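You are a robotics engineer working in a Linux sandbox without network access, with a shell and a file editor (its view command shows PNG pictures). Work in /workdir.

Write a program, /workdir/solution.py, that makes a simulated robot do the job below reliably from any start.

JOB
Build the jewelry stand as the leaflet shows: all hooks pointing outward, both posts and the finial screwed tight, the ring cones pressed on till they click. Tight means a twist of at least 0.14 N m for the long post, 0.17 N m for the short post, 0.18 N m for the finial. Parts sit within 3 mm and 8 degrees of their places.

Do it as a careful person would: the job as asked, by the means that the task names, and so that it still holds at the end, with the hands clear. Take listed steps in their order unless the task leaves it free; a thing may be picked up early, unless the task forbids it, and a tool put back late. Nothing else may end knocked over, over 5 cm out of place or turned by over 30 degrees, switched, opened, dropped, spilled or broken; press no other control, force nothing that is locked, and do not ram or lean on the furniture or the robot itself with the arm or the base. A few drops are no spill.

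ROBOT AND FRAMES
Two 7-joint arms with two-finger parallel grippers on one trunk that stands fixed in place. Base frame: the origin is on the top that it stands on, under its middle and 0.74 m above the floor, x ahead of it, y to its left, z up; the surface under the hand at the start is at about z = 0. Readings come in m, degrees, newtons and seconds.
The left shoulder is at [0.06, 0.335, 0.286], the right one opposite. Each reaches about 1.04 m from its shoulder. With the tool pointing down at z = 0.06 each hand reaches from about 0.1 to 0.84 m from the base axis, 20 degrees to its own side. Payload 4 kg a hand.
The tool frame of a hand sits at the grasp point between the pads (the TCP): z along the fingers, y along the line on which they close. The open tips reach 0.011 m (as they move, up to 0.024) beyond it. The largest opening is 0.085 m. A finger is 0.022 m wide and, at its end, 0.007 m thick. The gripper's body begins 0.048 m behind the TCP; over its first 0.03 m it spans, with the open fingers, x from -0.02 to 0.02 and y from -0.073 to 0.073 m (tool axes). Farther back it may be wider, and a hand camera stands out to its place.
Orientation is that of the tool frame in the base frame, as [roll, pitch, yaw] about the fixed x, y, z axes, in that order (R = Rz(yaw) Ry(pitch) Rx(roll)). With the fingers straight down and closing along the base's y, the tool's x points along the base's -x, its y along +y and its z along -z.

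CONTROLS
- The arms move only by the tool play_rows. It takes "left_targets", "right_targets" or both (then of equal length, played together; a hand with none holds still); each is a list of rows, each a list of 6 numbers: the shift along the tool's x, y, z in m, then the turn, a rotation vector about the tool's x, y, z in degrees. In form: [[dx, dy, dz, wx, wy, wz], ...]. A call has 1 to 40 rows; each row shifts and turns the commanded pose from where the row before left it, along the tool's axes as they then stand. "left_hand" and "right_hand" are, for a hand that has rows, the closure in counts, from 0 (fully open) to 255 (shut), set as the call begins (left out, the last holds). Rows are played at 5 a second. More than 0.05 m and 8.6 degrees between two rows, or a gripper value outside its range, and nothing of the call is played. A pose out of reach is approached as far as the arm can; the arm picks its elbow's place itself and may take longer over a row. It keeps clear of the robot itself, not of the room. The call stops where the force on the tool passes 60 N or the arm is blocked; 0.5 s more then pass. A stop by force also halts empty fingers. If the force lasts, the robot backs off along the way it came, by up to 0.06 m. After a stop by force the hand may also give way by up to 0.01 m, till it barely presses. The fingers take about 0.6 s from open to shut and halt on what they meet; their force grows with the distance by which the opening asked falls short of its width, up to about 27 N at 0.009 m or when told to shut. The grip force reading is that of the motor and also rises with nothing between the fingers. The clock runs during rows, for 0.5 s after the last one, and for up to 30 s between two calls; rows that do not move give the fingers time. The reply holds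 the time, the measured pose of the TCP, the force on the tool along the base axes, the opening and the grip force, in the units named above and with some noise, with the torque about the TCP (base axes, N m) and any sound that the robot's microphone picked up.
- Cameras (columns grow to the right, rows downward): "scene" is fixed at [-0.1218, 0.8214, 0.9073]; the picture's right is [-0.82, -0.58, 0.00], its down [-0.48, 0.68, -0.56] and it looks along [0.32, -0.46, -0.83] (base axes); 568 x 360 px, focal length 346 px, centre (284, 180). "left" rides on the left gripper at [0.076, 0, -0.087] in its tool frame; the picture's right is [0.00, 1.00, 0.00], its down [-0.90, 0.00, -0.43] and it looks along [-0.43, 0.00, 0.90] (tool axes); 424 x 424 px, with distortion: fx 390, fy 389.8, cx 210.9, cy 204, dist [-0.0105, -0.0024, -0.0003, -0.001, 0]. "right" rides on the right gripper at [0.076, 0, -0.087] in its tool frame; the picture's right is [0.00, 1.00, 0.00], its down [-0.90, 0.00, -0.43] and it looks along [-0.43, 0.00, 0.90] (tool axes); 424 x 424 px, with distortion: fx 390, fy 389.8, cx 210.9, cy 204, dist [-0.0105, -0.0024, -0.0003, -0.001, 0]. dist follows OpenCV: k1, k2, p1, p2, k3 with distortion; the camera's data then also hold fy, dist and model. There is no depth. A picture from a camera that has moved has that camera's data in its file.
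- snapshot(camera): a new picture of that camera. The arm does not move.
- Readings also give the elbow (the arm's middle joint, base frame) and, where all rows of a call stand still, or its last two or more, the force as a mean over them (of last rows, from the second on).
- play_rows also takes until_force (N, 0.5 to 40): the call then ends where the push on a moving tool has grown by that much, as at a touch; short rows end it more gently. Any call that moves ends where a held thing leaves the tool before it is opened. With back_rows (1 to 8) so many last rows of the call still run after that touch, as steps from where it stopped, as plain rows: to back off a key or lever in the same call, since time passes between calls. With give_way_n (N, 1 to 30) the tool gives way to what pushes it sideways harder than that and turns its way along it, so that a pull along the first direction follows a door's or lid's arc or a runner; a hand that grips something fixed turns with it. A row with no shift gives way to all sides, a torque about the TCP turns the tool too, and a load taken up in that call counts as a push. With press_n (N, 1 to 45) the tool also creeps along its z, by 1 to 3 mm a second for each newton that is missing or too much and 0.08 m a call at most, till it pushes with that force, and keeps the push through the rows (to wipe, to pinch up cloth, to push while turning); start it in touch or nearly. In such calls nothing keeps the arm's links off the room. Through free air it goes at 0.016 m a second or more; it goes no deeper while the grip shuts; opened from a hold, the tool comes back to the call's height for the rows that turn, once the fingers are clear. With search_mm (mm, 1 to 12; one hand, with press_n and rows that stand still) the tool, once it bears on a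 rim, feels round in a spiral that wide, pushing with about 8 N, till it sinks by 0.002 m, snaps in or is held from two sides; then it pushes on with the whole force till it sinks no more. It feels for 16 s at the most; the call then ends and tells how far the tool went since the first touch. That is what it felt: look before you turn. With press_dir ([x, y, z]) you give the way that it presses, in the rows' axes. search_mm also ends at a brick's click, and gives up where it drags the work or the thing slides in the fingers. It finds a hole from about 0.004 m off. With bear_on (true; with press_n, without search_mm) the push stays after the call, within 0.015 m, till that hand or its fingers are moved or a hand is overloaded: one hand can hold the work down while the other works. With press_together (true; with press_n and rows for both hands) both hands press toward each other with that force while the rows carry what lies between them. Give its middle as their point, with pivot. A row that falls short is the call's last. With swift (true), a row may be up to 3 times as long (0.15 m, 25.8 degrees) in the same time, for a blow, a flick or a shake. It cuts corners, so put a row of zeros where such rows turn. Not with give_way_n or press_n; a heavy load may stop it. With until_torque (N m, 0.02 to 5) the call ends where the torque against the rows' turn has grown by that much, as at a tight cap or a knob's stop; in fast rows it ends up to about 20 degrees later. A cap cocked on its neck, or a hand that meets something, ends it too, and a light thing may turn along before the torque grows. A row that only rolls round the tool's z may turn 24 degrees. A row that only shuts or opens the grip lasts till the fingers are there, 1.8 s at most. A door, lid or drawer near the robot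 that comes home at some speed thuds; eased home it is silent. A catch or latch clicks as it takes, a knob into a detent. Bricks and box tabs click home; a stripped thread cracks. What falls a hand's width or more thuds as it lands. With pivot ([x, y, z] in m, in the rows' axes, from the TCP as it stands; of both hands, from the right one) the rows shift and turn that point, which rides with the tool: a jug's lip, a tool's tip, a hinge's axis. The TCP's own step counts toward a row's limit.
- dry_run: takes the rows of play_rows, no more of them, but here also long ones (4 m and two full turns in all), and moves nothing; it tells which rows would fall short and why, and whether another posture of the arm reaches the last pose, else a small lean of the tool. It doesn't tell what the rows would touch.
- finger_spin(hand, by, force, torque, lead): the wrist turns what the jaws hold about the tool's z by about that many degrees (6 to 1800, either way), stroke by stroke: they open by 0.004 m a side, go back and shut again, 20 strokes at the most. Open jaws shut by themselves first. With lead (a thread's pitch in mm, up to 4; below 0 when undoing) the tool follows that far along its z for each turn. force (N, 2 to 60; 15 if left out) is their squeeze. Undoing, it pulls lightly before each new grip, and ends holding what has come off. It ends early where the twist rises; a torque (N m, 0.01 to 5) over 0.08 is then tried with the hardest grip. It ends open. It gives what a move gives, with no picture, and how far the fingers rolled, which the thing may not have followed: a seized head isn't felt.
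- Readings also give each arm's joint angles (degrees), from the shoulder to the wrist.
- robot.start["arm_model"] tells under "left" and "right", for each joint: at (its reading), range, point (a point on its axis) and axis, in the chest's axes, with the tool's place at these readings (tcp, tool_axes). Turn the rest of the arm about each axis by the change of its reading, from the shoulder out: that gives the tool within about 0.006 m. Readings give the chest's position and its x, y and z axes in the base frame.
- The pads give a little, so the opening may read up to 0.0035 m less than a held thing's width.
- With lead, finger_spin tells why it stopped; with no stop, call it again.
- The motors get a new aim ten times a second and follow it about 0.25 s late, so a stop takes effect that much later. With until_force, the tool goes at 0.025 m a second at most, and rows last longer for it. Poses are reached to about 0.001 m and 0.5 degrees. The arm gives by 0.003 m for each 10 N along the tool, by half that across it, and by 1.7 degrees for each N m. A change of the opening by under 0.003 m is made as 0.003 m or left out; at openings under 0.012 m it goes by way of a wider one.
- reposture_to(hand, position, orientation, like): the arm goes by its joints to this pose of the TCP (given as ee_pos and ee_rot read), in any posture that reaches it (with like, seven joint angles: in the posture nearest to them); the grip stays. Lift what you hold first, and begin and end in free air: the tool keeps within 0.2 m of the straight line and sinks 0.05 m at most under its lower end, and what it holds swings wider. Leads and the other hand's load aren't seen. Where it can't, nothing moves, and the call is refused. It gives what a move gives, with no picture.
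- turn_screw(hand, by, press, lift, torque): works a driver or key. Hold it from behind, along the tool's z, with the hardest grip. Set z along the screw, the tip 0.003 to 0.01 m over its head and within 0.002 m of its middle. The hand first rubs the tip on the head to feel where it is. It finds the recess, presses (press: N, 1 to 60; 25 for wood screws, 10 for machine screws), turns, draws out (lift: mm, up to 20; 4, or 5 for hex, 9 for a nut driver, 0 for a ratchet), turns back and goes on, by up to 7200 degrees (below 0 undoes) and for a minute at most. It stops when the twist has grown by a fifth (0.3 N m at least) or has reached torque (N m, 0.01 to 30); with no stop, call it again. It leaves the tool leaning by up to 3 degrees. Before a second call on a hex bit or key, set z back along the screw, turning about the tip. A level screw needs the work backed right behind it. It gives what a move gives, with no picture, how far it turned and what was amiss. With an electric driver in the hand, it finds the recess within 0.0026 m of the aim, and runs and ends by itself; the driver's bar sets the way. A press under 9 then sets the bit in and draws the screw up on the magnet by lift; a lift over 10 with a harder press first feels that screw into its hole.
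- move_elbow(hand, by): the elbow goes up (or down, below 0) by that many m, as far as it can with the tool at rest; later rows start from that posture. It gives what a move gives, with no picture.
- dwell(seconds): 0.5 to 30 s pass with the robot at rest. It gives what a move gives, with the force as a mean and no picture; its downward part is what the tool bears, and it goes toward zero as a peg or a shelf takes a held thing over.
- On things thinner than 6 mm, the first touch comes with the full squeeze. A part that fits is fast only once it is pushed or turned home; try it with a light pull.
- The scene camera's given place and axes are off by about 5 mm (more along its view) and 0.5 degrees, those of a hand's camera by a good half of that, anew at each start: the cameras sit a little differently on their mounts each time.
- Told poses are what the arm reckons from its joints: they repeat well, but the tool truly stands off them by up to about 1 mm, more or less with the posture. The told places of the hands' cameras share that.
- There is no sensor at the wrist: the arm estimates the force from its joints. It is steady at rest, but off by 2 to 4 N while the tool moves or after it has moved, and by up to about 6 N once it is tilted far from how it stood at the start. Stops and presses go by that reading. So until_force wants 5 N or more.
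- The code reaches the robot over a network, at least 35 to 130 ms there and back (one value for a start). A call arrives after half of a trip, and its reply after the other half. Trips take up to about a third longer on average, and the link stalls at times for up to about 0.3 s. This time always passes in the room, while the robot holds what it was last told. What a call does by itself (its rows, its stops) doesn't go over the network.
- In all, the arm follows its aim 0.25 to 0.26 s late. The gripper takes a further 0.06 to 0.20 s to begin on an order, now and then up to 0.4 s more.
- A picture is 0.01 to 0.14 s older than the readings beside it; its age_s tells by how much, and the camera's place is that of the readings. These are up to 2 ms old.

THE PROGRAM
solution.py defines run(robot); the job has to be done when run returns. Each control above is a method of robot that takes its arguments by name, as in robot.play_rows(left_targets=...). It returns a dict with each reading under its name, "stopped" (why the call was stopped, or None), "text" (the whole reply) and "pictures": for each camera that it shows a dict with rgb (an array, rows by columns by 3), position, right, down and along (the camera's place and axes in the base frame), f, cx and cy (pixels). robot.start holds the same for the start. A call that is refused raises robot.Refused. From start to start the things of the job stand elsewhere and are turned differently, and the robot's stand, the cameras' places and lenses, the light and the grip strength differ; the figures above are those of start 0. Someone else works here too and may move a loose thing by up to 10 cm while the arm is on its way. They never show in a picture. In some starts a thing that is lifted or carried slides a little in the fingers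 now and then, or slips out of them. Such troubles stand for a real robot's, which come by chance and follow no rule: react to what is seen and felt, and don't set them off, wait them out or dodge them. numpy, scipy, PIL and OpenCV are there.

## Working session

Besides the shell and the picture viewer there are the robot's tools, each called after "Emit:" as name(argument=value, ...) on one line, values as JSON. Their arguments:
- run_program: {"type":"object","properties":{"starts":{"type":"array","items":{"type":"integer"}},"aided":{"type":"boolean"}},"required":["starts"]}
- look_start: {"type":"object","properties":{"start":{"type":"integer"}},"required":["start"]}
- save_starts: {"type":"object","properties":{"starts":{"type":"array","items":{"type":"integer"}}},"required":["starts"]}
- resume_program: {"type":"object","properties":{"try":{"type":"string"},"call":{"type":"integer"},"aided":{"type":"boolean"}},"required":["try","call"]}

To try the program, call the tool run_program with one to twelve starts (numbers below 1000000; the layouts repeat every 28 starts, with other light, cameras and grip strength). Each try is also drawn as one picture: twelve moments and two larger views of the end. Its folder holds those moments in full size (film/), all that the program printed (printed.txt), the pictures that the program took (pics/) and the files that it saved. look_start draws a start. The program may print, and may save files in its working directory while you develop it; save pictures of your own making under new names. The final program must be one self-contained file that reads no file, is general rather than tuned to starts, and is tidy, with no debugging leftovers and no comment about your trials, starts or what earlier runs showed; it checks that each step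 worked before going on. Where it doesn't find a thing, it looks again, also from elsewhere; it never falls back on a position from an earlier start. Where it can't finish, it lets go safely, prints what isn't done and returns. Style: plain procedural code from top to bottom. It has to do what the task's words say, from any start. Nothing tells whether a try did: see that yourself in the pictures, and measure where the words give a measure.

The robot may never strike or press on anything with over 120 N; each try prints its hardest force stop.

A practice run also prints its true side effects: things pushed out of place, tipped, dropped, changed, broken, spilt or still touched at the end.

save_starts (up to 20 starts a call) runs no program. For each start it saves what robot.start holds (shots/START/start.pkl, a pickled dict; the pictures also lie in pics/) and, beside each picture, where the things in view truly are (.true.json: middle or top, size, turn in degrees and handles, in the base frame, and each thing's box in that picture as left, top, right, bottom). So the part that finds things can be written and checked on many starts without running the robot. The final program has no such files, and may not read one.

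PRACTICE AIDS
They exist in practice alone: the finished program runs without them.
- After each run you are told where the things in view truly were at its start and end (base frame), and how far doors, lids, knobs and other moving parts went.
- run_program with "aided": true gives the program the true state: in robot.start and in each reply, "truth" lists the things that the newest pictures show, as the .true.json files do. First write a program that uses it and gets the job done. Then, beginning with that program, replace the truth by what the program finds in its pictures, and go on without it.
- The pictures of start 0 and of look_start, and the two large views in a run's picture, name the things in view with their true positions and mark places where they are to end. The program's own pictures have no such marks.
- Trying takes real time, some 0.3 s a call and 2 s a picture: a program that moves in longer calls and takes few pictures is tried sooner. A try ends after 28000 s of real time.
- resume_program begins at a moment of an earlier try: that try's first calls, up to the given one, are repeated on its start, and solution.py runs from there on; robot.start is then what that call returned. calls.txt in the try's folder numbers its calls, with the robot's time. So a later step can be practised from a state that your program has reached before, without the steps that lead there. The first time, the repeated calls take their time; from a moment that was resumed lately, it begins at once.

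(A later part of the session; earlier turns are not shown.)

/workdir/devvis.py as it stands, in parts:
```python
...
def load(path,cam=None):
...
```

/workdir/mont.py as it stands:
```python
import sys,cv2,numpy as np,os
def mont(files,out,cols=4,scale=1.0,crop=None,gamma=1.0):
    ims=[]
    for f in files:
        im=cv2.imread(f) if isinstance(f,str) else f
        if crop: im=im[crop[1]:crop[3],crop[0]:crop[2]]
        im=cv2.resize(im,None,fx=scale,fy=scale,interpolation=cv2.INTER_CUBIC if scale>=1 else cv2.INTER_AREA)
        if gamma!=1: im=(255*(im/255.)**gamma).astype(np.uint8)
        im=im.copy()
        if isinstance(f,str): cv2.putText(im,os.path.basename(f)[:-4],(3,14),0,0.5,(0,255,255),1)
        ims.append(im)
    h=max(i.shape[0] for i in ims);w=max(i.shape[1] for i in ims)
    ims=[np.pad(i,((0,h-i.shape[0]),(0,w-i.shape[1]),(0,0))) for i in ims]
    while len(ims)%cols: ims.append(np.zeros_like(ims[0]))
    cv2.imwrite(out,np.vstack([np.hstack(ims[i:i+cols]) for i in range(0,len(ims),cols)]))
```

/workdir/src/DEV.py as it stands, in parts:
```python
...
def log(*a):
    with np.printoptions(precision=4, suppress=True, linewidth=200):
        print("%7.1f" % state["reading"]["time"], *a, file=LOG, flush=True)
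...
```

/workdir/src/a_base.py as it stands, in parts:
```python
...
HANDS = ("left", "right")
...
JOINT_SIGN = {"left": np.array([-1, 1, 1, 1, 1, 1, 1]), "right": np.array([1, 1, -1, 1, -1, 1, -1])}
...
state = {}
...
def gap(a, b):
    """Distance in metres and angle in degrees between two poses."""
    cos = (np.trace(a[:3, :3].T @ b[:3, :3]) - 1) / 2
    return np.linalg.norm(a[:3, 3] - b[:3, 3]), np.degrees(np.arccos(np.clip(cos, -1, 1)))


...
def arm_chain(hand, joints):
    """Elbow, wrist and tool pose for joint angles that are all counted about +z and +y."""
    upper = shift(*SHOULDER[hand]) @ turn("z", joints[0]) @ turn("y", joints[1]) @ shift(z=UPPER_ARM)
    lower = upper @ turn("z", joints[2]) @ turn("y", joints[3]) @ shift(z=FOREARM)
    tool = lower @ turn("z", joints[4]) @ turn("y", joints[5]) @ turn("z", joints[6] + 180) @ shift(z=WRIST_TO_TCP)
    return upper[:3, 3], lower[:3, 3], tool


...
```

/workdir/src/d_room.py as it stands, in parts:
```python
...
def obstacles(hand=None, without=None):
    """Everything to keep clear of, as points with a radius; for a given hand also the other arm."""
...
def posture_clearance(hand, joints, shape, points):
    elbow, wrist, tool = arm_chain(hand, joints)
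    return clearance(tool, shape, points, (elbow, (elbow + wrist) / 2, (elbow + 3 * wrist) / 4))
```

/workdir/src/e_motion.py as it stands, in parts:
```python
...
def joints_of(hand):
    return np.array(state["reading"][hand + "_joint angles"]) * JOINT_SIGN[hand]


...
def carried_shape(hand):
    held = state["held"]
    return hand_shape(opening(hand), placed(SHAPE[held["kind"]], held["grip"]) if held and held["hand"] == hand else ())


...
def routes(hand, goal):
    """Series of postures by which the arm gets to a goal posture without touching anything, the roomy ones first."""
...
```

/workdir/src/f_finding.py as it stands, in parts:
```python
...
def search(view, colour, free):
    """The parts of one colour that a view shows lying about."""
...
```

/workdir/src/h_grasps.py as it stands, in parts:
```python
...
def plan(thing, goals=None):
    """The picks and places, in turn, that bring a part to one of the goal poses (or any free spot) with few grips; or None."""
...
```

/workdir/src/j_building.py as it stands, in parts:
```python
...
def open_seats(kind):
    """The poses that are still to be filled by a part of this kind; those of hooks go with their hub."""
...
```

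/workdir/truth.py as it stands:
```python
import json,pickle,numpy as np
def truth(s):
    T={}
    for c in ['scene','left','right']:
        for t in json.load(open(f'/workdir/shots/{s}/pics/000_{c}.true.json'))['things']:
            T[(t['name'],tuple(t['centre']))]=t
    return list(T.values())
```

```bash
cd /workdir && awk '$1>=332.4' runs/016_start0/log.txt | grep -v CHECKPOINT | cut -c1-260 | tail -52; cat pv.py dv.py
```

```text
  332.4 stand 1.0 0.325 [-0.      0.0001 -0.0004] 0.0398
  332.4 sits 0.9806 1.0 [-0.     -0.0002 -0.0019] 1.5851
  332.4 TROUBLE there is no way to fit a cone
  332.4 TROUBLE there is no way to fit a cone
  332.4 TROUBLE there is no way to fit a cone
  332.4 TROUBLE there is no way to fit a cone
  332.4 TROUBLE there is no way to fit a cone
  332.4 TROUBLE there is no way to fit a cone
  332.4 TROUBLE there is no way to fit a cone
  332.4 TROUBLE there is no way to fit a cone
  332.4 PLAN long post [('r', [0], 0, 3, [0.47, 0.17]), ('r', [0], 0, 1, [0.29, 0.25])]
  335.8   #163 repost r  [0.3616, 0.1627, 0.1645] F [-0.6, -0.9, 0.7] w 0.0853 1.0 
  337.6   #164 repost r  [0.4721, 0.1673, 0.1292] F [-0.8, -1.5, -0.8] w 0.0853 1.0 
  337.6   #165 picture 34 right
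  337.6 spot long post 0.9097 1.0 [0.4714 0.1674 0.0001]
  340.8   #166 play_r r {'hand': 152} [0.4713, 0.1674, 0.0995] F [-0.3, -0.4, 1.0] w 0.0346  
  343.0   #167 play_r r {'uforce': 10} [0.4708, 0.1675, 0.069] F [-1.9, -1.5, 0.6] w 0.0346  
  344.2   #168 play_r r {'hand': 255} [0.4709, 0.1676, 0.0691] F [-1.4, -2.1, 0.8] w 0.0248  
  344.2 gripped 0.0248 0.0244 [-0.0002 -0.0006  0.0004]
  346.0   #169 DROP play_rows ['left_ee_pos: [0.2344, 0.6321, 0.5096]', 'left_gripper_width: 0.0853', 'right_ee_pos: [0.4712, 0.1664, 0.1213]', 'right_gripper_width: 0.0079', 'stopped in row 6 (right hand): the held thing left the tool; the commanded pose is n
  346.0 TROUBLE the long post slipped out of the fingers
  346.0 PLAN long post [('l', [9], 0, 181, [0.5, 0.39]), ('l', [9], 0, 7, [0.5, -0.06]), ('r', [1], 0, 0, [0.5, -0.06]), ('r', [1], 0, 1, [0.29, 0.25])]
  349.5   #170 repost r  [0.409, -0.33, 0.51] F [0.7, -0.5, -1.6] w 0.0079 4.0 
  352.6   #171 repost l  [0.4797, 0.4442, 0.0857] F [2.1, -1.0, -1.3] w 0.0853 1.0 
  352.6   #172 picture 35 left
  352.6 spot long post 0.6118 0.891 [0.5006 0.387  0.0123]
  355.0   #173 play_r l {'hand': 152} [0.4786, 0.4458, 0.0555] F [1.3, -1.3, -1.5] w 0.0346  
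  357.2   #174 play_r l {'uforce': 10} [0.4792, 0.4452, 0.0258] F [1.8, -1.0, -0.6] w 0.0346  
  358.3   #175 play_r l {'hand': 255} [0.4793, 0.4453, 0.0261] F [2.0, -1.0, -1.1] w 0.0248  
  358.3 gripped 0.0248 0.0244 [-0.0004  0.0007 -0.    ]
  360.1   #176 play_r l  [0.4791, 0.4451, 0.0864] F [1.3, -2.5, -2.4] w 0.0248  
  363.4   #177 repost l  [0.483, 0.1956, 0.2247] F [1.5, -0.7, -2.1] w 0.0248 2.0 
  369.8   #178 repost l  [0.4884, -0.0532, 0.1217] F [0.1, -3.7, -2.6] w 0.0248 1.0 
  369.8   #179 picture 36 left
  369.8 grip 0.6288 0.6804 loosely 0.6512 [ 0.0016 -0.0001 -0.0019] [-0.1361  2.4988 -0.1755]
  371.2   #180 play_r l  [0.4881, -0.0536, 0.0875] F [0.5, -3.4, -2.2] w 0.0248  
  373.0   #181 play_r l {'uforce': 8} [0.4888, -0.0531, 0.0665] F [0.6, -2.9, -2.2] w 0.0248  
  374.7   #182 play_r l {'uforce': 6} [0.4893, -0.053, 0.0628] F [0.4, -2.8, -1.8] w 0.0248  
  375.7   #183 play_r l {'hand': 151} [0.4894, -0.0531, 0.0625] F [0.3, -2.8, -1.0] w 0.0346  
  377.5   #184 play_r l  [0.4887, -0.0537, 0.123] F [0.2, -3.2, -3.0] w 0.0346  
  377.5 PLAN long post [('l', [1], 0, 3, [0.5, -0.06]), ('l', [1], 0, 60, [0.29, 0.25])]
  379.2   #185 repost l  [0.4895, -0.0526, 0.2036] F [1.0, -3.3, -1.2] w 0.0346 1.0 
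  385.1   #186 repost l  [0.5003, -0.0601, 0.2094] F [1.2, -0.6, -0.5] w 0.0346 0.0 
  386.5   #187 repost l  [0.4999, -0.0602, 0.1291] F [0.7, -0.4, -1.1] w 0.0346 1.0 
  387.7   #188 play_r l {'hand': 0} [0.4999, -0.0602, 0.1295] F [0.7, -0.4, -1.1] w 0.0853  
  387.7   #189 picture 37 left
  387.7 TROUBLE the long post is not where it was
  387.7 TROUBLE there is no way to fit a long post
  387.7 TROUBLE there is no way to fit a long post
  387.7 TROUBLE there is no way to fit a long post
  387.7 TROUBLE there is no way to fit a long post
  387.7 TROUBLE there is no way to fit a long post
# pv.py run n1 n2 ... : pictures with overlay of things
exec(open('dv.py').read())
run=glob.glob('runs/'+sys.argv[1]+'*')[0];ims=[];z=float(os.environ.get('Z',1));crop=eval(os.environ.get('C','None'))
for n in sys.argv[2:]:
    v=loadv(run,int(n),restore=True);h=state['held']
    if h and h['hand']==v['camera']: h['pose']=v['tool']@h['grip']
    im=bgr(v,z) if os.environ.get('N') else show_things(v,state['things'],z)
    if crop: im=im[int(crop[1]*z):int(crop[3]*z),int(crop[0]*z):int(crop[2]*z)].copy()
    cv2.putText(im,n,(3,14),0,0.5,(0,255,255),1);ims.append(im)
mont(ims,'tmp/a.png',cols=int(os.environ.get('K',3)))
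import pickle,glob,time,sys,json,os
for f in sorted(glob.glob('/workdir/src/[a-z]_*.py')): exec(compile(open(f).read(),f,'exec'))
from mont import mont
from truth import truth
np.set_printoptions(precision=4,suppress=True,linewidth=170)
def rpose(g,h): return make_pose(g[h+'_ee_pos'],Rotation.from_euler('xyz',g[h+'_ee_rot'],degrees=True).as_matrix())
def fresh():
    state.clear();state.update({'slab':None,'held':None,'table tint':{},'mount':{},'mount error':{}})
def told(p): return make_pose(p['position'],Rotation.from_matrix(np.array([p['right'],p['down'],p['along']]).T).as_matrix())
def old(path):
    r=pickle.load(open(path,'rb'));h=list(r['pictures'])[0];p=r['pictures'][h];g=r['reading']
    state['mount'].setdefault(h,inverse(rpose(g,h))@told(p))
    v=make_view(h,p,g[h+'_gripper_width']);v['truth']=r.get('truth');return v
def bgr(v,z=1,g=.7): return cv2.resize((255*(v['rgb'][...,::-1]/255)**g).astype(np.uint8),None,fx=z,fy=z,interpolation=cv2.INTER_CUBIC)
def draw(im,v,solids,z=1,col=(0,0,255),free=None):
    for p in ((contour(v,solids,v['free'] if free is None else free)[1]+.5)*z-.5).round().astype(int): cv2.circle(im,tuple(map(int,p)),0,col,1)
def classes(v):
    im=np.zeros(v['rgb'].shape,np.float32)
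    for k,c in dict(table=(0,70,0),brass=(0,200,255),wood=(30,70,150),pink=(255,0,255),teal=(255,200,0),metal=(120,0,0),pale=(120,120,120)).items(): im+=v[k][...,None]*c
    return (im*(0.4+0.6*v['free'][...,None])).clip(0,255).astype(np.uint8)
fresh()
NAMES={'marble slab':'slab','earring dish':'dish','two-sided mirror':'mirror','ring cone':'cone'}
def loadv(run,n,cal=None,restore=False):
    d=pickle.load(open(f'{run}/v{n:03d}.pkl','rb'))
    if restore: state.update(d['state']);state['slab']=next((t for t in state['things'] if t['kind']=='slab'),None)
    v=make_view(d['hand'],d['picture'],d['width']);v['truth']=d['truth'];v['n']=n;return v
def alltruth(run):
    T={}
    for f in sorted(glob.glob(run+'/v*.pkl')):
        for t in (pickle.load(open(f,'rb'))['truth'] or {'things':[]}): T[(t['name'],tuple(t['centre']))]=t
    return list(T.values())
def show_things(v,things,z=1):
    im=bgr(v,z)
    for t in things:
        draw(im,v,placed(SHAPE[t['kind']],t['pose']),z)
        p=(project(v,middle_of(t)[None])[0]*z).astype(int)
        if abs(p).max()<5000: cv2.putText(im,t['kind'].replace('long ','L').replace('short ','S')[:5]+' %.2f'%t.get('match',0),(int(p[0])+8,int(p[1])),0,0.35,(0,255,255),1)
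    cv2.putText(im,str(v.get('n')),(3,14),0,0.5,(0,255,255),1)
    return im
```

View /workdir/runs/016_start0/film.png

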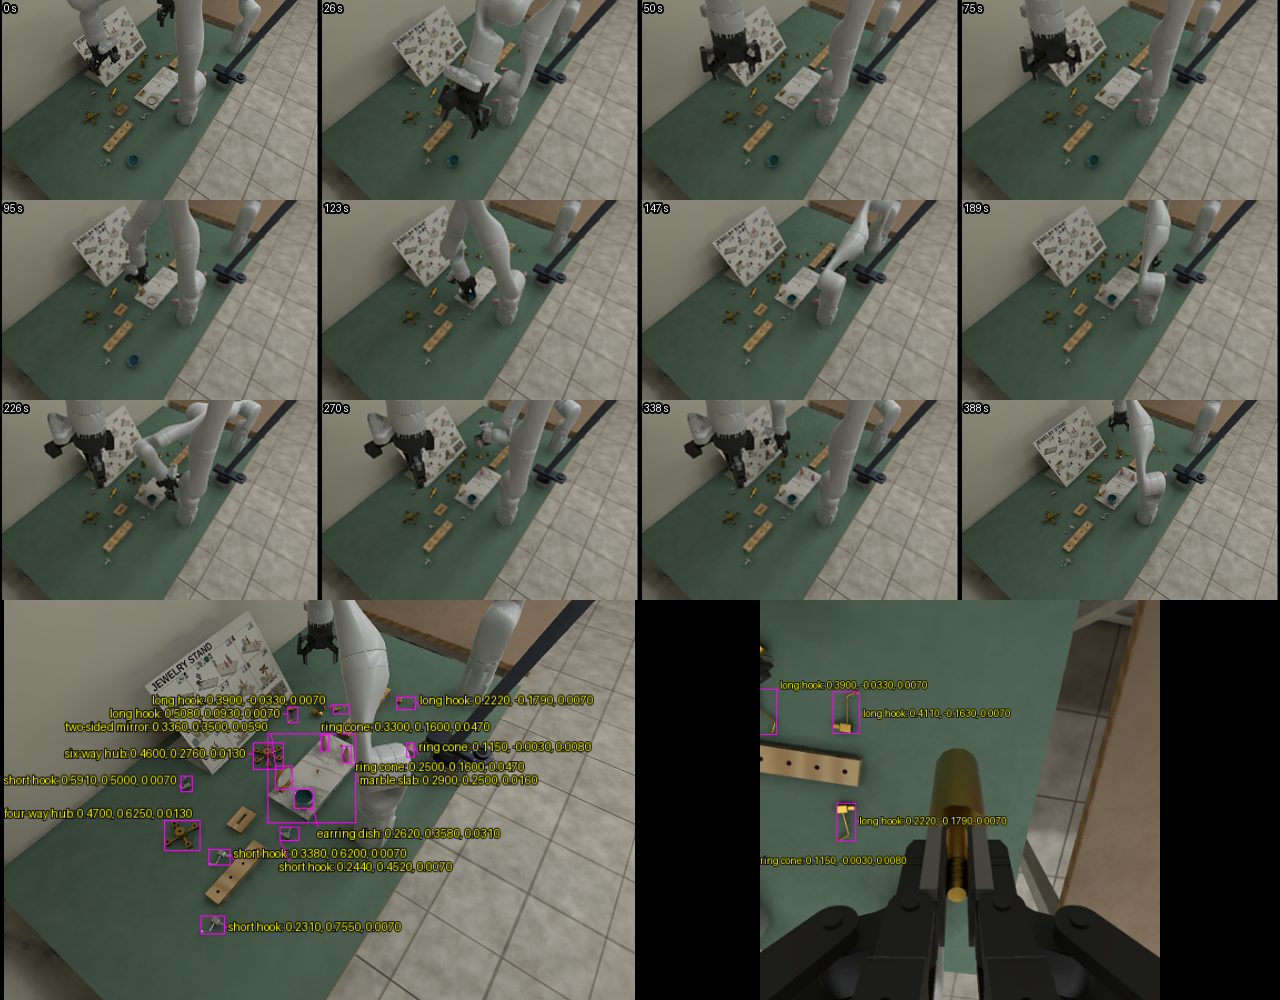

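```bash
cd /workdir && grep -vE "^ *[0-9.]+   #[0-9]+ (play|repo|pict)|CHECKPOINT| at \[| gripped | stand | spot | grip | hub " runs/016_start2/log.txt | cut -c1-200 | uniq -c -f1 | cut -c5- | head -120
```

```text
  1    97.0 FOUND {}
  1    97.0 PLAN mirror [('r', [1], 0, 6, [0.32, 0.07]), ('r', [1], 0, 13, [0.33, -0.05])]
  1   123.2 sits 0.875 0.6126 [ 0.0001 -0.0001 -0.0026] 2.1403
  1   123.2 PLAN dish [('r', [0], 0, 11, [0.15, 0.03]), ('r', [0], 0, 13, [0.26, -0.04])]
  1   146.4 sits 0.7737 1.0 [-0.0005  0.0006 -0.0014] 0.3887
  1   146.4 PLAN cone [('r', [6], 0, 270, [0.22, -0.55]), ('r', [6], 0, 8, [0.26, -0.68]), ('r', [0], 0, 0, [0.26, -0.68]), ('r', [0], 0, 158, [0.32, -0.24])]
  1   180.5   REFUSED reposture_to [ 0.703 -0.677  0.463] [-26.  20.  -0.  91. -78.  -5.  16.] from [ -26.   30.   -0.   93. -117.  -49.   18.] reposture_to was refused: it found no way there; nothing mov
  1   180.5 travel reposture_to was refused: it found no way there; nothing moved
  1   202.3 PLAN cone [('r', [0], 0, 6, [0.42, -0.46]), ('r', [0], 0, 158, [0.32, -0.24])]
  1   231.9 pressed [0.0014 0.0004 0.0011]
  1   234.5 sits 0.9528 1.0 [-0.0002  0.     -0.0034] 2.0232
  1   234.5 PLAN cone [('r', [14], 0, 151, [0.41, -0.3]), ('r', [14], 0, 1, [0.57, -0.6]), ('r', [4], 0, 85, [0.57, -0.6]), ('r', [4], 0, 3, [0.42, -0.04]), ('l', [1], 0, 5, [0.42, -0.04]), ('l', [1], 0, 
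  9   259.1 TROUBLE there is no way to fit a cone
  1   259.1 PLAN long post [('r', [0], 0, 1, [0.48, -0.21]), ('r', [0], 0, 3, [0.28, -0.15])]
  2   275.7 SLID
  1   380.2   #158 finger r {'by': 1100, 'torque': 0.1, 'lead': 1.25} [0.2794, -0.1512, 0.0925] F [0.8, 0.0, 2.5] w 0.0384  ['fingers rolled: 770.0', 'strokes: 5']
  1   460.1   #159 finger r {'by': 1100, 'torque': 0.1, 'lead': 1.25} [0.2797, -0.1507, 0.0938] F [0.0, -0.8, 0.1] w 0.0395  ['fingers rolled: 381.0', 'strokes: 9']
  1   490.6   #160 finger r {'by': 1100, 'torque': 0.1, 'lead': 1.25} [0.2792, -0.1512, 0.0941] F [0.8, 0.3, 0.9] w 0.0391  ['fingers rolled: 180.0', 'strokes: 3', 'stopped: the twist at the wrist rose to
  1   503.0   #161 finger r {'by': 60, 'torque': 0.27} [0.2793, -0.1511, 0.0941] F [-0.2, 0.6, 2.9] w 0.0384  ['fingers rolled: 11.0', 'strokes: 2', 'stopped: the twist at the wrist rose to the torque ask
  1   506.1 sits 0.5896 1.0 [-0.0001 -0.0001  0.0017] 1.1466
  1   546.2 sits 0.8969 0.905 [0.0002 0.0001 0.0005] 0.292
  1   546.2 PLAN long hook [('r', [1], 0, 15, [0.17, -0.55]), ('r', [1], 0, 146, [0.31, -0.13])]
  1   562.4   REFUSED reposture_to [ 0.3   -0.111  0.189] [  74.   30.   -0.  110.   35.   74. -148.] from [-111.   39.    3.  131.  -43.   54.   -8.] reposture_to was refused: it found no way there; noth
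  1   562.4 travel reposture_to was refused: it found no way there; nothing moved
  1   572.5 SLID
  1   582.8 sits 0.8562 0.8361 [0.0003 0.0002 0.0013] 1.5619
  1   582.8 PLAN long hook [('l', [5], 0, 88, [0.1, -0.13]), ('l', [5], 0, 156, [0.27, -0.11])]
  1   613.1 SLID
  1   622.8 sits 0.942 0.7077 [0.0001 0.0001 0.0003] 0.7867
  1   622.8 PLAN long hook [('l', [4], 0, 141, [0.45, -0.17]), ('l', [4], 0, 193, [0.28, -0.19])]
  1   647.3   REFUSED reposture_to [ 0.305 -0.188  0.186] [ 45.  67.   0.  36. -41. 110. -54.] from [ 32.  68.  -4.  42. -31.  87. 119.] reposture_to was refused: it found no way there; nothing moved
  1   647.3 travel reposture_to was refused: it found no way there; nothing moved
  1   668.2 sits 0.6882 0.8709 [-0.0002  0.      0.0005] 4.0382
  1   668.2 PLAN long hook [('l', [12], 0, 23, [0.11, -0.19]), ('l', [12], 0, 9, [0.44, 0.29]), ('r', [2], 0, 21, [0.44, 0.29]), ('r', [2], 0, 93, [0.32, -0.17])]
  1   690.2 SLID
  1   697.9 PLAN long hook [('r', [2], 0, 101, [0.44, 0.29]), ('r', [2], 0, 93, [0.32, -0.17])]
  1   738.4 sits 0.7826 0.6364 [ 0.0001 -0.      0.0001] 1.2024
  1   738.4 PLAN long hook [('r', [17], 0, 70, [0.18, -0.37]), ('r', [17], 0, 8, [0.2, -0.47]), ('l', [2], 0, 52, [0.2, -0.47]), ('l', [2], 0, 101, [0.24, -0.13])]
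  1   752.8 SLID
  1   760.7 PLAN long hook [('l', [2], 0, 132, [0.2, -0.47]), ('l', [2], 0, 101, [0.24, -0.13])]
  1   796.8 SLID
  1   813.2 PLAN long hook [('l', [0], 0, 12, [0.65, 0.2]), ('l', [0], 0, 104, [0.24, -0.06])]
  1   836.9   #311 DROP reposture_to ['left_ee_pos: [0.2826, -0.0737, 0.1609]', 'left_gripper_width: 0.0', 'right_ee_pos: [0.2341, -0.6325, 0.5096]', 'right_gripper_width: 0.0399', 'stopped (left hand): t
  1   836.9 TROUBLE the long hook slipped out of the fingers
  1   836.9 PLAN long hook [('r', [17], 0, 214, [0.53, -0.46]), ('r', [17], 0, 3, [0.44, -0.25]), ('l', [0], 0, 38, [0.44, -0.25]), ('l', [0], 0, 104, [0.24, -0.06])]
  1   858.0 SLID
  1   865.9 PLAN long hook [('l', [0], 0, 118, [0.44, -0.25]), ('l', [0], 0, 104, [0.24, -0.06])]
  1   890.4   REFUSED reposture_to [ 0.521 -0.211  0.116] [ 62.  50.  -0.  81.  59.  35. -13.] from [ 40.  50.  -1.  94.  94. -32. -56.] reposture_to was refused: it found no way there; nothing moved
  1   890.4 travel reposture_to was refused: it found no way there; nothing moved
  1   890.4   REFUSED reposture_to [ 0.521 -0.211  0.156] [62. 47.  0. 79. 53. 37. -5.] from [ 40.  50.  -1.  94.  94. -32. -56.] reposture_to was refused: it found no way there; nothing moved
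  1   890.4 travel reposture_to was refused: it found no way there; nothing moved
  1   890.4   REFUSED reposture_to [ 0.521 -0.211  0.236] [62. 41.  0. 74. 44. 45.  7.] from [ 40.  50.  -1.  94.  94. -32. -56.] reposture_to was refused: it found no way there; nothing moved
  1   890.4 travel reposture_to was refused: it found no way there; nothing moved
  1   890.4 TROUBLE the left arm finds no clear way
  1   908.8 PLAN long hook [('l', [1], 0, 100, [0.57, 0.3]), ('l', [1], 0, 141, [0.24, -0.06])]
  6   967.3 TROUBLE the slab is not where it was
  1   998.4 PLAN long hook [('l', [1], 0, 81, [0.37, 0.36]), ('l', [1], 0, 153, [0.24, -0.06])]
  1  1039.1 SLID
  6  1058.2 TROUBLE the slab is not where it was
```

```bash
cd /workdir && grep -vE "^ *[0-9.]+   #[0-9]+ (play|repo|pict)|CHECKPOINT| at \[| gripped | stand | spot | grip " runs/016_start4/log.txt | cut -c1-200 | uniq -c -f1 | cut -c5- | head -120
```

```text
  1    66.8 FOUND {}
  1    66.8 PLAN mirror [('l', [0], 0, 105, [0.38, 0.5]), ('l', [0], 0, 26, [0.34, 0.35])]
  1   110.9 sits 0.9426 0.5545 [-0.     -0.0001 -0.0036] 2.5718
  1   110.9 PLAN dish [('l', [6], 0, 27, [0.13, 0.43]), ('l', [6], 0, 129, [0.26, 0.36])]
  1   127.7 DOUBTFUL
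  1   127.7 TROUBLE the dish sits badly in the fingers
  1   130.7 SLID
  1   138.9 PLAN dish [('l', [5], 0, 0, [0.3, 0.46]), ('l', [5], 0, 7, [0.26, 0.36])]
  1   162.7 sits 0.6308 1.0 [-0.0003 -0.0001 -0.0008] 1.4741
  1   162.7 PLAN cone [('r', [4], 0, 221, [0.41, -0.17]), ('r', [4], 0, 2, [0.5, -0.28]), ('r', [0], 0, 2, [0.5, -0.28]), ('r', [0], 0, 89, [0.25, 0.16])]
  1   200.3 PLAN cone [('r', [0], 0, 2, [0.5, -0.38]), ('r', [0], 0, 89, [0.25, 0.16])]
  1   232.7 pressed [0.0005 0.0006 0.0005]
  1   235.7 sits 1.0 1.0 [-0.0001 -0.0002 -0.0009] 1.4653
  1   235.7 PLAN cone [('r', [6], 15, 456, [0.15, 0.17]), ('r', [6], 0, 3, [0.46, -0.18]), ('r', [1], 0, 3, [0.46, -0.18]), ('r', [1], 0, 91, [0.33, 0.16])]
  1   269.8 DOUBTFUL
  1   278.3 PLAN cone [('r', [0], 0, 3, [0.46, -0.18]), ('r', [0], 0, 91, [0.33, 0.16])]
  1   294.8 SLID
  1   309.0 pressed [0.0003 0.0003 0.0006]
  1   311.9 sits 0.8727 1.0 [ 0.0001 -0.0002 -0.0007] 1.3211
  1   311.9 PLAN cone [('l', [6], -15, 497, [0.47, 0.15]), ('l', [6], 0, 18, [0.48, 0.12]), ('r', [0], 0, 5, [0.48, 0.12]), ('r', [0], 0, 96, [0.29, 0.12])]
  1   341.3 SLID
  1   341.3 DOUBTFUL
  1   349.3 PLAN cone [('l', [0], 0, 1, [0.48, 0.12]), ('l', [0], 0, 130, [0.29, 0.12])]
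  1   379.8 pressed [ 0.0008 -0.001   0.0004]
  1   382.6 sits 0.9524 1.0 [-0.0002  0.0001 -0.0031] 2.3269
  1   382.6 PLAN long post [('l', [0], 0, 2, [0.4, 0.17]), ('l', [0], 0, 62, [0.29, 0.25])]
  1   465.6   #215 finger l {'by': 1100, 'torque': 0.1, 'lead': 1.25} [0.2902, 0.2511, 0.0909] F [-2.4, -1.2, -2.0] w 0.038  ['fingers rolled: 990.0', 'strokes: 6']
  1   517.2   #216 finger l {'by': 1100, 'torque': 0.1, 'lead': 1.25} [0.2902, 0.2502, 0.0894] F [-1.1, 0.1, -1.6] w 0.038  ['fingers rolled: 425.0', 'strokes: 5', 'stopped: the twist at the wrist rose to
  1   529.6   #217 finger l {'by': 60, 'torque': 0.27} [0.2897, 0.2498, 0.0893] F [-1.1, 0.1, -1.5] w 0.038  ['fingers rolled: 1.0', 'strokes: 2', 'stopped: the twist at the wrist rose to the torque asked
  1   532.7 sits 0.5098 1.0 [0.0002 0.0002 0.0011] 0.8283
  1   532.7 PLAN six-way hub [('l', [4], 0, 11, [0.19, -0.01]), ('l', [4], 0, 22, [0.29, 0.25])]
  1   553.1 SLID
  1   573.1 hub 0.8363 0.8743 [-0.0002 -0.     -0.    ] -0.7177
  1   573.1 sits 0.8608 0.8778 [-0.0002  0.0001 -0.    ] 1.1501
  1   573.1 PLAN long hook [('l', [4], 0, 12, [0.42, -0.08]), ('l', [4], 0, 96, [0.32, 0.23])]
  1   594.1 hub 0.8885 0.4433 [-0.0002 -0.0001  0.    ] -0.0427
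  1   604.5 hub 0.5876 0.5172 [-0.0005 -0.0004  0.0002] 0.5559
  1   604.5 sits 0.5275 0.7703 [-0.0001 -0.0002  0.001 ] 3.5137
  1   604.5 PLAN long hook [('l', [0], 0, 51, [0.18, -0.26]), ('l', [0], 0, 95, [0.25, 0.23])]
  1   623.0 PLAN long hook [('r', [5], 0, 83, [0.18, -0.26]), ('r', [5], 0, 108, [0.25, 0.27])]
  1   633.5 TROUBLE the long hook is not where it was
  1   633.5 PLAN long hook [('r', [5], 0, 6, [0.19, -0.19]), ('r', [5], 0, 108, [0.25, 0.27])]
  1   650.0 hub 0.7879 0.3064 [0.0004 0.0009 0.    ] -1.2162
  1   650.0 SLID
  1   660.3 hub 0.7915 0.7042 [ 0.0001 -0.0001  0.    ] -0.3042
  1   660.3 sits 0.7548 0.8158 [-0.0001  0.      0.0007] 0.9813
  1   660.3 PLAN long hook [('r', [4], 0, 80, [0.09, 0.23]), ('r', [4], 0, 127, [0.26, 0.23])]
  1   679.1   REFUSED reposture_to [0.411 0.163 0.179] [ 57.  29.  -0. 105.  22.  12. -68.] from [ 68.  29.  -0. 112. 113. -32. -70.] reposture_to was refused: it found no way there; nothing moved
  1   679.1 travel reposture_to was refused: it found no way there; nothing moved
  1   679.1   REFUSED reposture_to [0.434 0.175 0.23 ] [ 57.  26.  -0. 101.  26.  15. -75.] from [ 68.  29.  -0. 112. 113. -32. -70.] reposture_to was refused: it found no way there; nothing moved
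  1   679.1 travel reposture_to was refused: it found no way there; nothing moved
  1   679.1   REFUSED reposture_to [0.374 0.253 0.297] [ 68.  24.  -0.  98.  55.  17. -70.] from [ 68.  29.  -0. 112. 113. -32. -70.] reposture_to was refused: it found no way there; nothing moved
  1   679.1 travel reposture_to was refused: it found no way there; nothing moved
  1   679.1 TROUBLE the right arm finds no clear way
  1   700.6 PLAN long hook [('l', [0], 0, 101, [0.45, -0.18]), ('l', [0], 0, 95, [0.26, 0.23])]
  1   733.6 hub 0.9148 0.3684 [-0.      0.0001  0.    ] 0.0575
  1   744.0 hub 0.8714 0.4684 [-0.0001  0.0002  0.    ] 0.0276
  1   744.0 sits 0.67 0.7575 [ 0.0001 -0.0001  0.0001] 1.499
  1   744.0 PLAN long hook [('l', [19], 0, 66, [0.27, -0.09]), ('l', [19], 0, 90, [0.29, 0.29])]
  1   769.6 hub 0.8207 0.4513 [ 0.0001 -0.     -0.    ] -0.0219
  1   783.8 hub 0.5627 0.5411 [-0.0002 -0.0001  0.0001] 0.0173
  1   783.8 sits 0.5983 0.8897 [0.0001 0.0006 0.0004] 2.9173
  1   783.8 PLAN long hook [('l', [7], 0, 3, [0.53, -0.07]), ('l', [7], 0, 48, [0.47, -0.12]), ('l', [2], 0, 30, [0.47, -0.12]), ('l', [2], 0, 90, [0.29, 0.21])]
  1   813.2 PLAN long hook [('l', [2], 0, 30, [0.47, -0.12]), ('l', [2], 0, 90, [0.29, 0.21])]
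  1   831.2   #358 DROP play_rows ['left_ee_pos: [0.441, -0.1087, 0.0836]', 'left_gripper_width: 0.0', 'right_ee_pos: [0.409, -0.3298, 0.509]', 'right_gripper_width: 0.0239', 'stopped in row 6 (left hand)
  1   831.2 TROUBLE the long hook slipped out of the fingers
  1   831.2 PLAN long hook [('l', [10], 0, 29, [0.39, 0.06]), ('l', [10], 0, 5, [0.2, -0.21]), ('l', [2], 0, 29, [0.2, -0.21]), ('l', [2], 0, 90, [0.29, 0.21])]
  1   862.4 PLAN long hook [('l', [2], 0, 31, [0.5, -0.03]), ('l', [2], 0, 90, [0.29, 0.21])]
  1   888.3 hub 0.8254 0.507 [-0.0002  0.      0.    ] 0.0208
  1   898.5 hub 0.7497 0.5991 [-0.  0.  0.] 0.0041
  1   898.5 sits 0.8579 0.7262 [ 0.     -0.0001  0.    ] 1.3866
  1   898.5 PLAN long hook [('r', [21], 0, 161, [0.39, -0.09]), ('r', [21], 0, 138, [0.33, 0.27])]
  1   932.9 hub 0.6925 0.311 [ 0.0007 -0.0006  0.    ] -0.5665
  1   932.9 SLID
  7   963.3 TROUBLE the slab is not where it was
```

```bash
cd /workdir && awk '$1>=760 && $1<=814' runs/016_start2/log.txt | grep -v CHECKPOINT | cut -c1-230; echo; awk '$1>=925 && $1<=964' runs/016_start4/log.txt | grep -v CHECKPOINT | cut -c1-230 | head -40
```

```text
  760.7   #279 play_r r  [0.2147, -0.4646, 0.0885] F [1.0, -0.9, -1.8] w 0.0399  
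  760.7 PLAN long hook [('l', [2], 0, 132, [0.2, -0.47]), ('l', [2], 0, 101, [0.24, -0.13])]
  764.3   #280 repost r  [0.2339, -0.6325, 0.5099] F [2.0, -2.2, 0.2] w 0.0399 9.0 
  768.1   #281 repost l  [0.6877, 0.0671, 0.3209] F [0.4, -1.9, -0.9] w 0.0399 1.0 
  771.9   #282 repost l  [0.1997, -0.4388, 0.0827] F [0.8, -1.1, 0.8] w 0.0399 3.0 
  773.1   #283 play_r l {'hand': 0} [0.1997, -0.4387, 0.0839] F [0.7, -0.6, 0.6] w 0.0851  
  773.1   #284 picture 58 left
  773.1 spot long hook 0.7908 1.0 [ 0.2065 -0.4675  0.0069]
  775.0   #285 play_r l {'hand': 183} [0.2065, -0.4367, 0.0522] F [0.6, -2.2, 2.0] w 0.0243  
  777.3   #286 play_r l {'uforce': 10} [0.2065, -0.4368, 0.0242] F [1.4, -1.2, 2.6] w 0.0243  
  778.3   #287 play_r l {'hand': 255} [0.2065, -0.4369, 0.0242] F [1.3, -1.4, 2.6] w 0.0141  
  778.3 gripped 0.0141 0.014 [ 0.0007 -0.0001 -0.0006]
  780.1   #288 play_r l  [0.2065, -0.4364, 0.0843] F [0.7, -0.7, -0.2] w 0.0141  
  787.3   #289 repost l  [0.2349, -0.1487, 0.1917] F [-0.2, -2.8, -2.8] w 0.0141 2.0 
  787.3   #290 picture 59 left
  787.3 stand 0.0602 0.3697 [-0.001  -0.0036  0.    ] 0.1724
  787.3 TROUBLE the stand does not look as expected
  791.8   #291 repost l  [0.429, 0.0307, 0.1777] F [-0.5, -2.2, 0.0] w 0.0141 1.0 
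  796.8   #292 repost l  [0.6209, 0.2111, 0.0838] F [1.5, -3.1, -0.2] w 0.0141 1.0 
  796.8   #293 picture 60 left
  796.8 grip 0.0169 0.7045 loosely 0.7372 [ 0.0062 -0.0001 -0.0026] [-0.1144 15.247   0.3714]
  796.8 SLID
  798.2   #294 play_r l  [0.6218, 0.2105, 0.0466] F [0.5, -0.8, 0.6] w 0.0141  
  800.0   #295 play_r l {'uforce': 8} [0.6213, 0.2105, 0.0263] F [0.3, -0.5, 1.9] w 0.0141  
  801.8   #296 play_r l {'uforce': 6} [0.621, 0.2105, 0.0261] F [-0.4, -1.2, 1.1] w 0.0141  ['stopped in row 6 (left hand): FORCE; ']
  802.8   #297 play_r l {'hand': 183} [0.6211, 0.2106, 0.026] F [0.4, -0.8, 0.4] w 0.0239  
  804.6   #298 play_r l  [0.6212, 0.2112, 0.0862] F [2.1, -1.7, 0.5] w 0.0239  
  808.2   #299 repost l  [0.3545, 0.0318, 0.2531] F [1.4, -1.8, -1.7] w 0.0239 3.0 
  811.8   #300 repost l  [0.0855, -0.1491, 0.3413] F [1.1, -0.7, -0.4] w 0.0239 4.0 
  813.2   #301 play_r l {'hand': 0} [0.0857, -0.1491, 0.3417] F [0.9, -1.6, -1.0] w 0.0847  
  813.2   #302 picture 61 left
  813.2 PLAN long hook [('l', [0], 0, 12, [0.65, 0.2]), ('l', [0], 0, 104, [0.24, -0.06])]

  926.8   #400 repost r  [0.3696, 0.0712, 0.2563] F [-0.7, -1.0, 1.5] w 0.014 1.0 
  932.9   #401 repost r  [0.3331, 0.254, 0.1906] F [-0.5, -3.0, 2.5] w 0.014 0.0 
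  932.9   #402 picture 74 right
  932.9 stand 0.592 0.3966 [ 0.0001  0.0001 -0.0004] 0.642
  932.9 hub 0.6925 0.311 [ 0.0007 -0.0006  0.    ] -0.5665
  932.9 grip 0.2246 0.6013 loosely 0.7107 [ 0.0012 -0.0001  0.003 ] [-0.2494  1.3556  0.3937]
  932.9 SLID
  934.4   #403 play_r r  [0.3341, 0.2518, 0.1588] F [-0.8, -3.0, 1.1] w 0.014  
  935.8   #404 play_r r {'uforce': 8} [0.3346, 0.2522, 0.1509] F [0.0, -1.6, 1.5] w 0.014  
  935.8 at [0.0001 0.     0.017 ]
  938.0   #405 play_r r {'uforce': 7} [0.3356, 0.2524, 0.1466] F [1.5, -1.8, 3.6] w 0.014  ['stopped in row 8 (right hand): FORCE; ']
  938.0 at [0.0012 0.0005 0.0128]
  955.2   #406 play_r r {'press_n': 8, 'search_mm': 3} [0.3358, 0.2512, 0.1349] F [-1.0, 0.8, 7.6] w 0.014  ['the right tool went since the first touch: [0.0006, -0.0011, -0.0109]']
  955.2 at [ 0.0009 -0.0008  0.0012]
  955.2 at [ 0.0009 -0.0008  0.0012]
  957.1   #407 play_r r {'hand': 183} [0.3356, 0.2509, 0.1347] F [-0.8, -2.2, 1.3] w 0.0239  
  958.9   #408 play_r r  [0.3372, 0.2488, 0.1898] F [-0.7, -1.1, 1.6] w 0.0239  
  960.4   #409 play_r r {'hand': 0} [0.3373, 0.2489, 0.1897] F [-0.7, -0.7, 2.4] w 0.0853  
  960.4   #410 picture 75 right
  960.4 stand 0.2512 0.502 [ 0.002   0.0006 -0.0002] 2.1304
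  960.4 TROUBLE the stand does not look as expected
  963.3   #411 repost r  [0.3885, 0.0843, 0.3422] F [-0.9, -0.3, 2.5] w 0.0853 0.0 
  963.3   #412 picture 76 right
  963.3 TROUBLE the slab is not where it was
```

```bash
cd /workdir && sed -n '286,292p' runs/016_start2/calls.txt | cut -c1-400; ls runs/016_start2/film; python pv.py 016_start2 57 58 59 61 && cp tmp/a.png tmp/b.png; python pv.py 016_start4 74 75 76
```

```text
286 777.3 s play_rows
287 778.3 s play_rows
288 780.1 s play_rows
289 787.3 s reposture_to
290 787.4 s snapshot
291 791.8 s reposture_to
292 796.8 s reposture_to
00_0s.png
01_32s.png
02_68s.png
03_109s.png
04_139s.png
05_193s.png
06_242s.png
07_460s.png
08_575s.png
09_714s.png
10_986s.png
11_1089s.png
```

View /workdir/tmp/b.png

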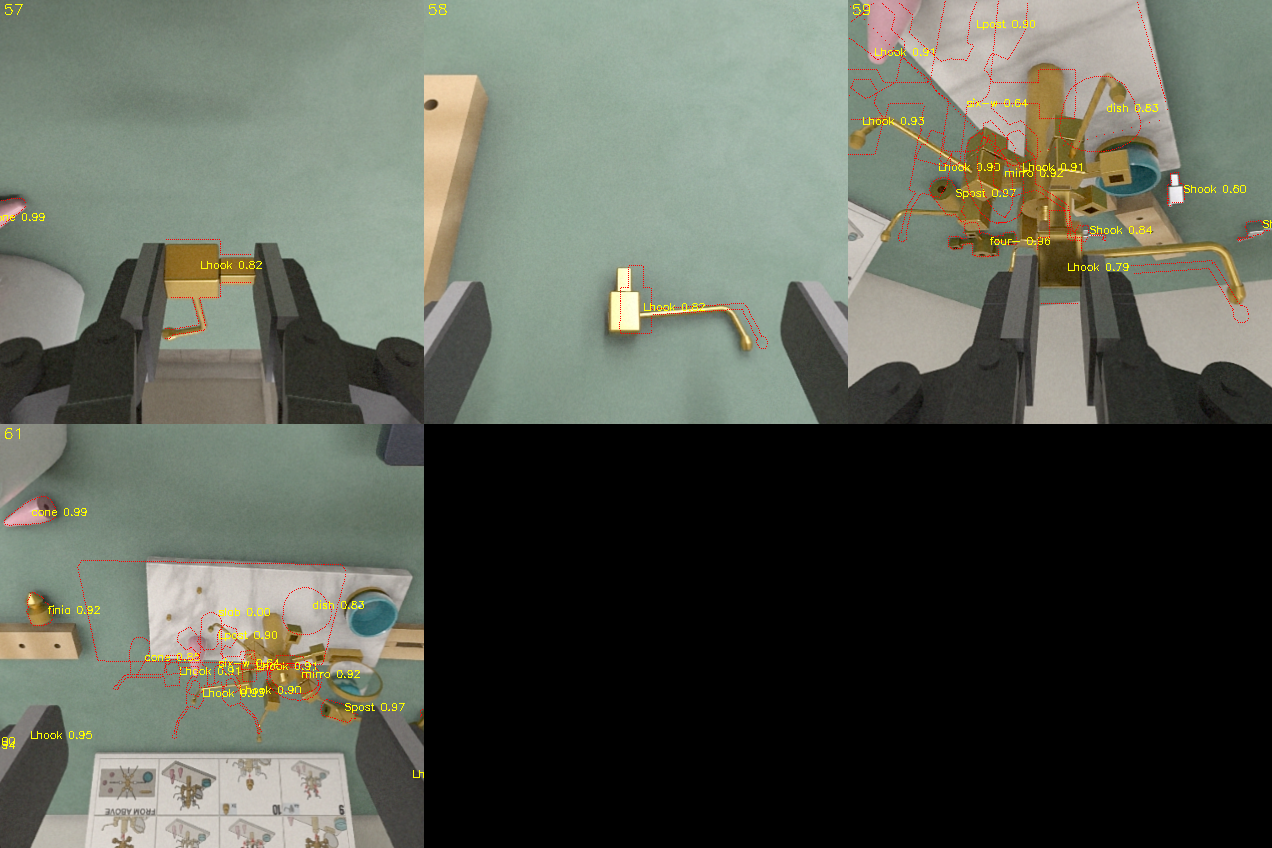

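View /workdir/tmp/a.png

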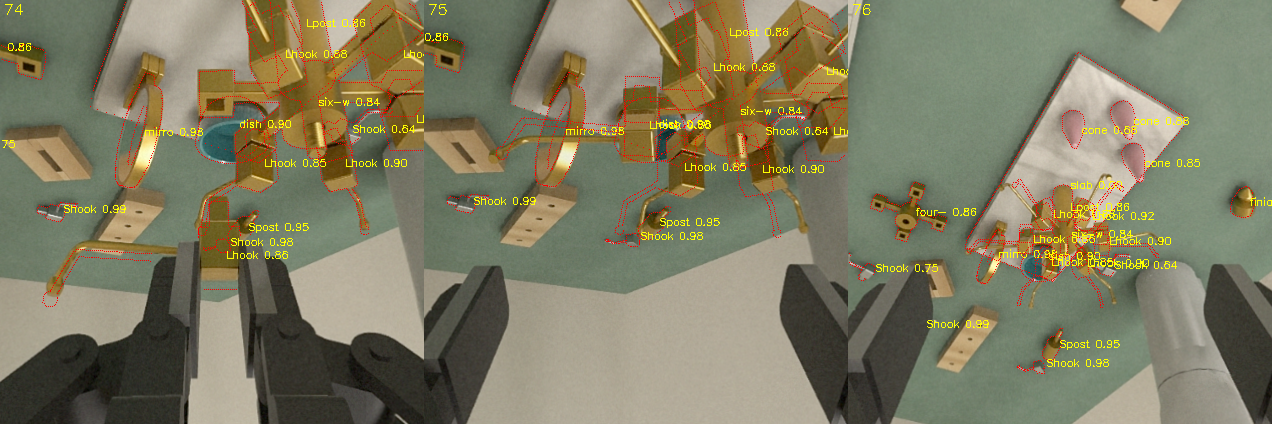

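```bash
cd /workdir && ls runs/016_start2/c02[789]*; cat > t12.py <<'E'
exec(open('dv.py').read())
def note(*a): print(*a)
s,_,n,_=pickle.load(open('runs/016_start2/c0288.pkl','rb'));state.update(s)
a=joints_of('left');print(a)
held=state['held']
steps=plan(held,open_seats('long hook'));g=steps[1]['joints'];print(g)
shape,points=carried_shape('left'),obstacles('left')
print([np.round(w) for w in next(routes('left',g))])
for t in np.linspace(0,1,21):
    j=a+(g-a)*t;e,w,T=arm_chain('left',j)
    print(round(t,2),T[:3,3],T[:3,2].round(2),w.round(2),round(posture_clearance('left',j,shape,points),4))
print(state['slab']['pose'][:3,3])
E
python t12.py
```

```text
runs/016_start2/c0272.pkl
runs/016_start2/c0279.pkl
runs/016_start2/c0288.pkl
runs/016_start2/c0290.pkl
runs/016_start2/c0298.pkl
[-72.4  56.   -3.3  85.9  40.6 -16.1 -27.4]
[-81.7428  57.404    0.      46.8714  20.7282 107.8199  34.1484]
[array([-82.,  57.,   0.,  47.,  21., 108.,  34.])]
0.0 [ 0.208  -0.4364  0.0836] [ 0.   -0.79 -0.62] [ 0.21 -0.19  0.27] 0.0207
0.05 [ 0.2245 -0.4323  0.075 ] [ 0.06 -0.75 -0.66] [ 0.21 -0.2   0.28] 0.03
0.1 [ 0.2401 -0.4263  0.0679] [ 0.11 -0.7  -0.71] [ 0.2  -0.21  0.29] 0.03
0.15 [ 0.2546 -0.4185  0.0624] [ 0.16 -0.65 -0.75] [ 0.2  -0.22  0.29] 0.0276
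0.2 [ 0.2677 -0.4089  0.0584] [ 0.21 -0.59 -0.78] [ 0.2  -0.23  0.3 ] 0.0124
0.25 [ 0.2792 -0.3978  0.0559] [ 0.25 -0.53 -0.81] [ 0.2  -0.23  0.31] 0.0029
0.3 [ 0.2891 -0.3852  0.0549] [ 0.29 -0.46 -0.84] [ 0.2  -0.24  0.31] -0.0012
0.35 [ 0.2971 -0.3714  0.0553] [ 0.32 -0.39 -0.86] [ 0.2  -0.25  0.32] -0.0014
0.4 [ 0.3033 -0.3564  0.0571] [ 0.35 -0.32 -0.88] [ 0.19 -0.26  0.33] -0.0005
0.45 [ 0.3075 -0.3405  0.0604] [ 0.37 -0.25 -0.89] [ 0.19 -0.26  0.34] 0.0007
0.5 [ 0.3097 -0.3238  0.0651] [ 0.39 -0.17 -0.91] [ 0.19 -0.27  0.35] -0.0046
0.55 [ 0.3098 -0.3065  0.0712] [ 0.4  -0.09 -0.91] [ 0.19 -0.28  0.35] -0.0106
0.6 [ 0.3081 -0.2888  0.0788] [ 0.4  -0.02 -0.92] [ 0.18 -0.28  0.36] -0.0157
0.65 [ 0.3044 -0.2707  0.0878] [ 0.4   0.06 -0.91] [ 0.18 -0.29  0.37] -0.0195
0.7 [ 0.2988 -0.2526  0.0982] [ 0.39  0.14 -0.91] [ 0.18 -0.3   0.38] -0.023
0.75 [ 0.2916 -0.2345  0.11  ] [ 0.38  0.21 -0.9 ] [ 0.17 -0.3   0.39] -0.0263
0.8 [ 0.2828 -0.2166  0.1234] [ 0.36  0.29 -0.89] [ 0.17 -0.31  0.4 ] -0.0281
0.85 [ 0.2725 -0.1991  0.1382] [ 0.34  0.36 -0.87] [ 0.17 -0.31  0.41] -0.0311
0.9 [ 0.261  -0.1819  0.1545] [ 0.32  0.43 -0.85] [ 0.16 -0.31  0.42] -0.0329
0.95 [ 0.2484 -0.1653  0.1722] [ 0.29  0.5  -0.82] [ 0.16 -0.32  0.43] -0.0352
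1.0 [ 0.2349 -0.1493  0.1915] [ 0.26  0.56 -0.79] [ 0.15 -0.32  0.44] -0.0373
[ 0.2792 -0.1499 -0.0002]
```

```bash
cd /workdir && cat > t13.py <<'E'
exec(open('dv.py').read())
import re
for f in sorted(glob.glob('runs/01[0-9]*/log.txt')):
    L=open(f).read().split('\n');w={}
    for l in L:
        m=re.search(r'#\d+ \w+ ([lr]) .* w ([0-9.]+)',l)
        if m: last=m.group(1),float(m.group(2))
        if 'REFUSED' in l and 'reposture' in l:
            v=[np.array(x.split(),float) for x in re.findall(r'\[([^\]]*)\]',l)]
            best=min(HANDS,key=lambda h:np.linalg.norm(arm_chain(h,v[1]*JOINT_SIGN[h])[2][:3,3]-v[0]))
            a,b=v[2]*JOINT_SIGN[best],v[1]*JOINT_SIGN[best]
            P=np.array([arm_chain(best,j)[2] for j in np.linspace(a,b,40)]);p=P[:,:3,3]
            tilt=np.degrees(np.arccos(-P[:,2,2]))
            sw=np.linalg.norm(p-np.linspace(p[0],p[-1],40),axis=1).max()
            print(f[5:16],best[0],last,a.astype(int),b.astype(int),'swing %.2f dip %.3f tilt %d %d max %d'%(sw,min(p[0,2],p[-1,2])-p[:,2].min(),tilt[0],tilt[-1],tilt.max()),'z %.2f %.2f'%(p[0,2],p[-1,2]),'turn %d'%gap(P[0],P[-1])[1],'dist %.2f'%gap(P[0],P[-1])[0])
E
python t13.py; python - <<'E'
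import pickle
d=pickle.load(open('/workdir/shots/0/start.pkl','rb'))
print([(j['at'],j['range']) for j in d['arm_model']['left']['joints']] if 'joints' in d['arm_model']['left'] else d['arm_model']['left'])
E
```

```text
{'at': [2.97, 10.37, 32.19, 96.73, -5.76, 74.47, -149.66], 'range': [[-175.0, 175.0], [-126.0, 126.0], [-175.0, 175.0], [2.0, 145.0], [-175.0, 175.0], [-117.0, 117.0], [-175.0, 175.0]], 'point': [[0.06, 0.33, -0.1283], [0.0603, 0.3354, 0.0], [0.0984, 0.3398, 0.207], [0.1393, 0.3322, 0.4133], [0.3158, 0.4281, 0.3571], [0.404, 0.4795, 0.3289], [0.4043, 0.4793, 0.1614]], 'axis': [[0.0, 0.0, -1.0], [0.0518, 0.9987, 0.0], [0.1798, -0.0093, 0.9837], [-0.4795, 0.8723, 0.0959], [0.8319, 0.4867, -0.2666], [-0.5051, 0.863, -0.0008], [0.0014, -0.0001, -1.0]], 'slides': [False, False, False, False, False, False, False], 'tcp': [0.4045, 0.4793, 0.0194], 'tool_axes': [[-1.0, 0.0, -0.0014], [0.0, 1.0, -0.0001], [0.0014, -0.0001, -1.0]]}Traceback (most recent call last):
  File "/workdir/t13.py", line 10, in <module>
    best=min(HANDS,key=lambda h:np.linalg.norm(arm_chain(h,v[1]*JOINT_SIGN[h])[2][:3,3]-v[0]))
  File "/workdir/t13.py", line 10, in <lambda>
    best=min(HANDS,key=lambda h:np.linalg.norm(arm_chain(h,v[1]*JOINT_SIGN[h])[2][:3,3]-v[0]))
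                                                           ~^^^
IndexError: list index out of range
```

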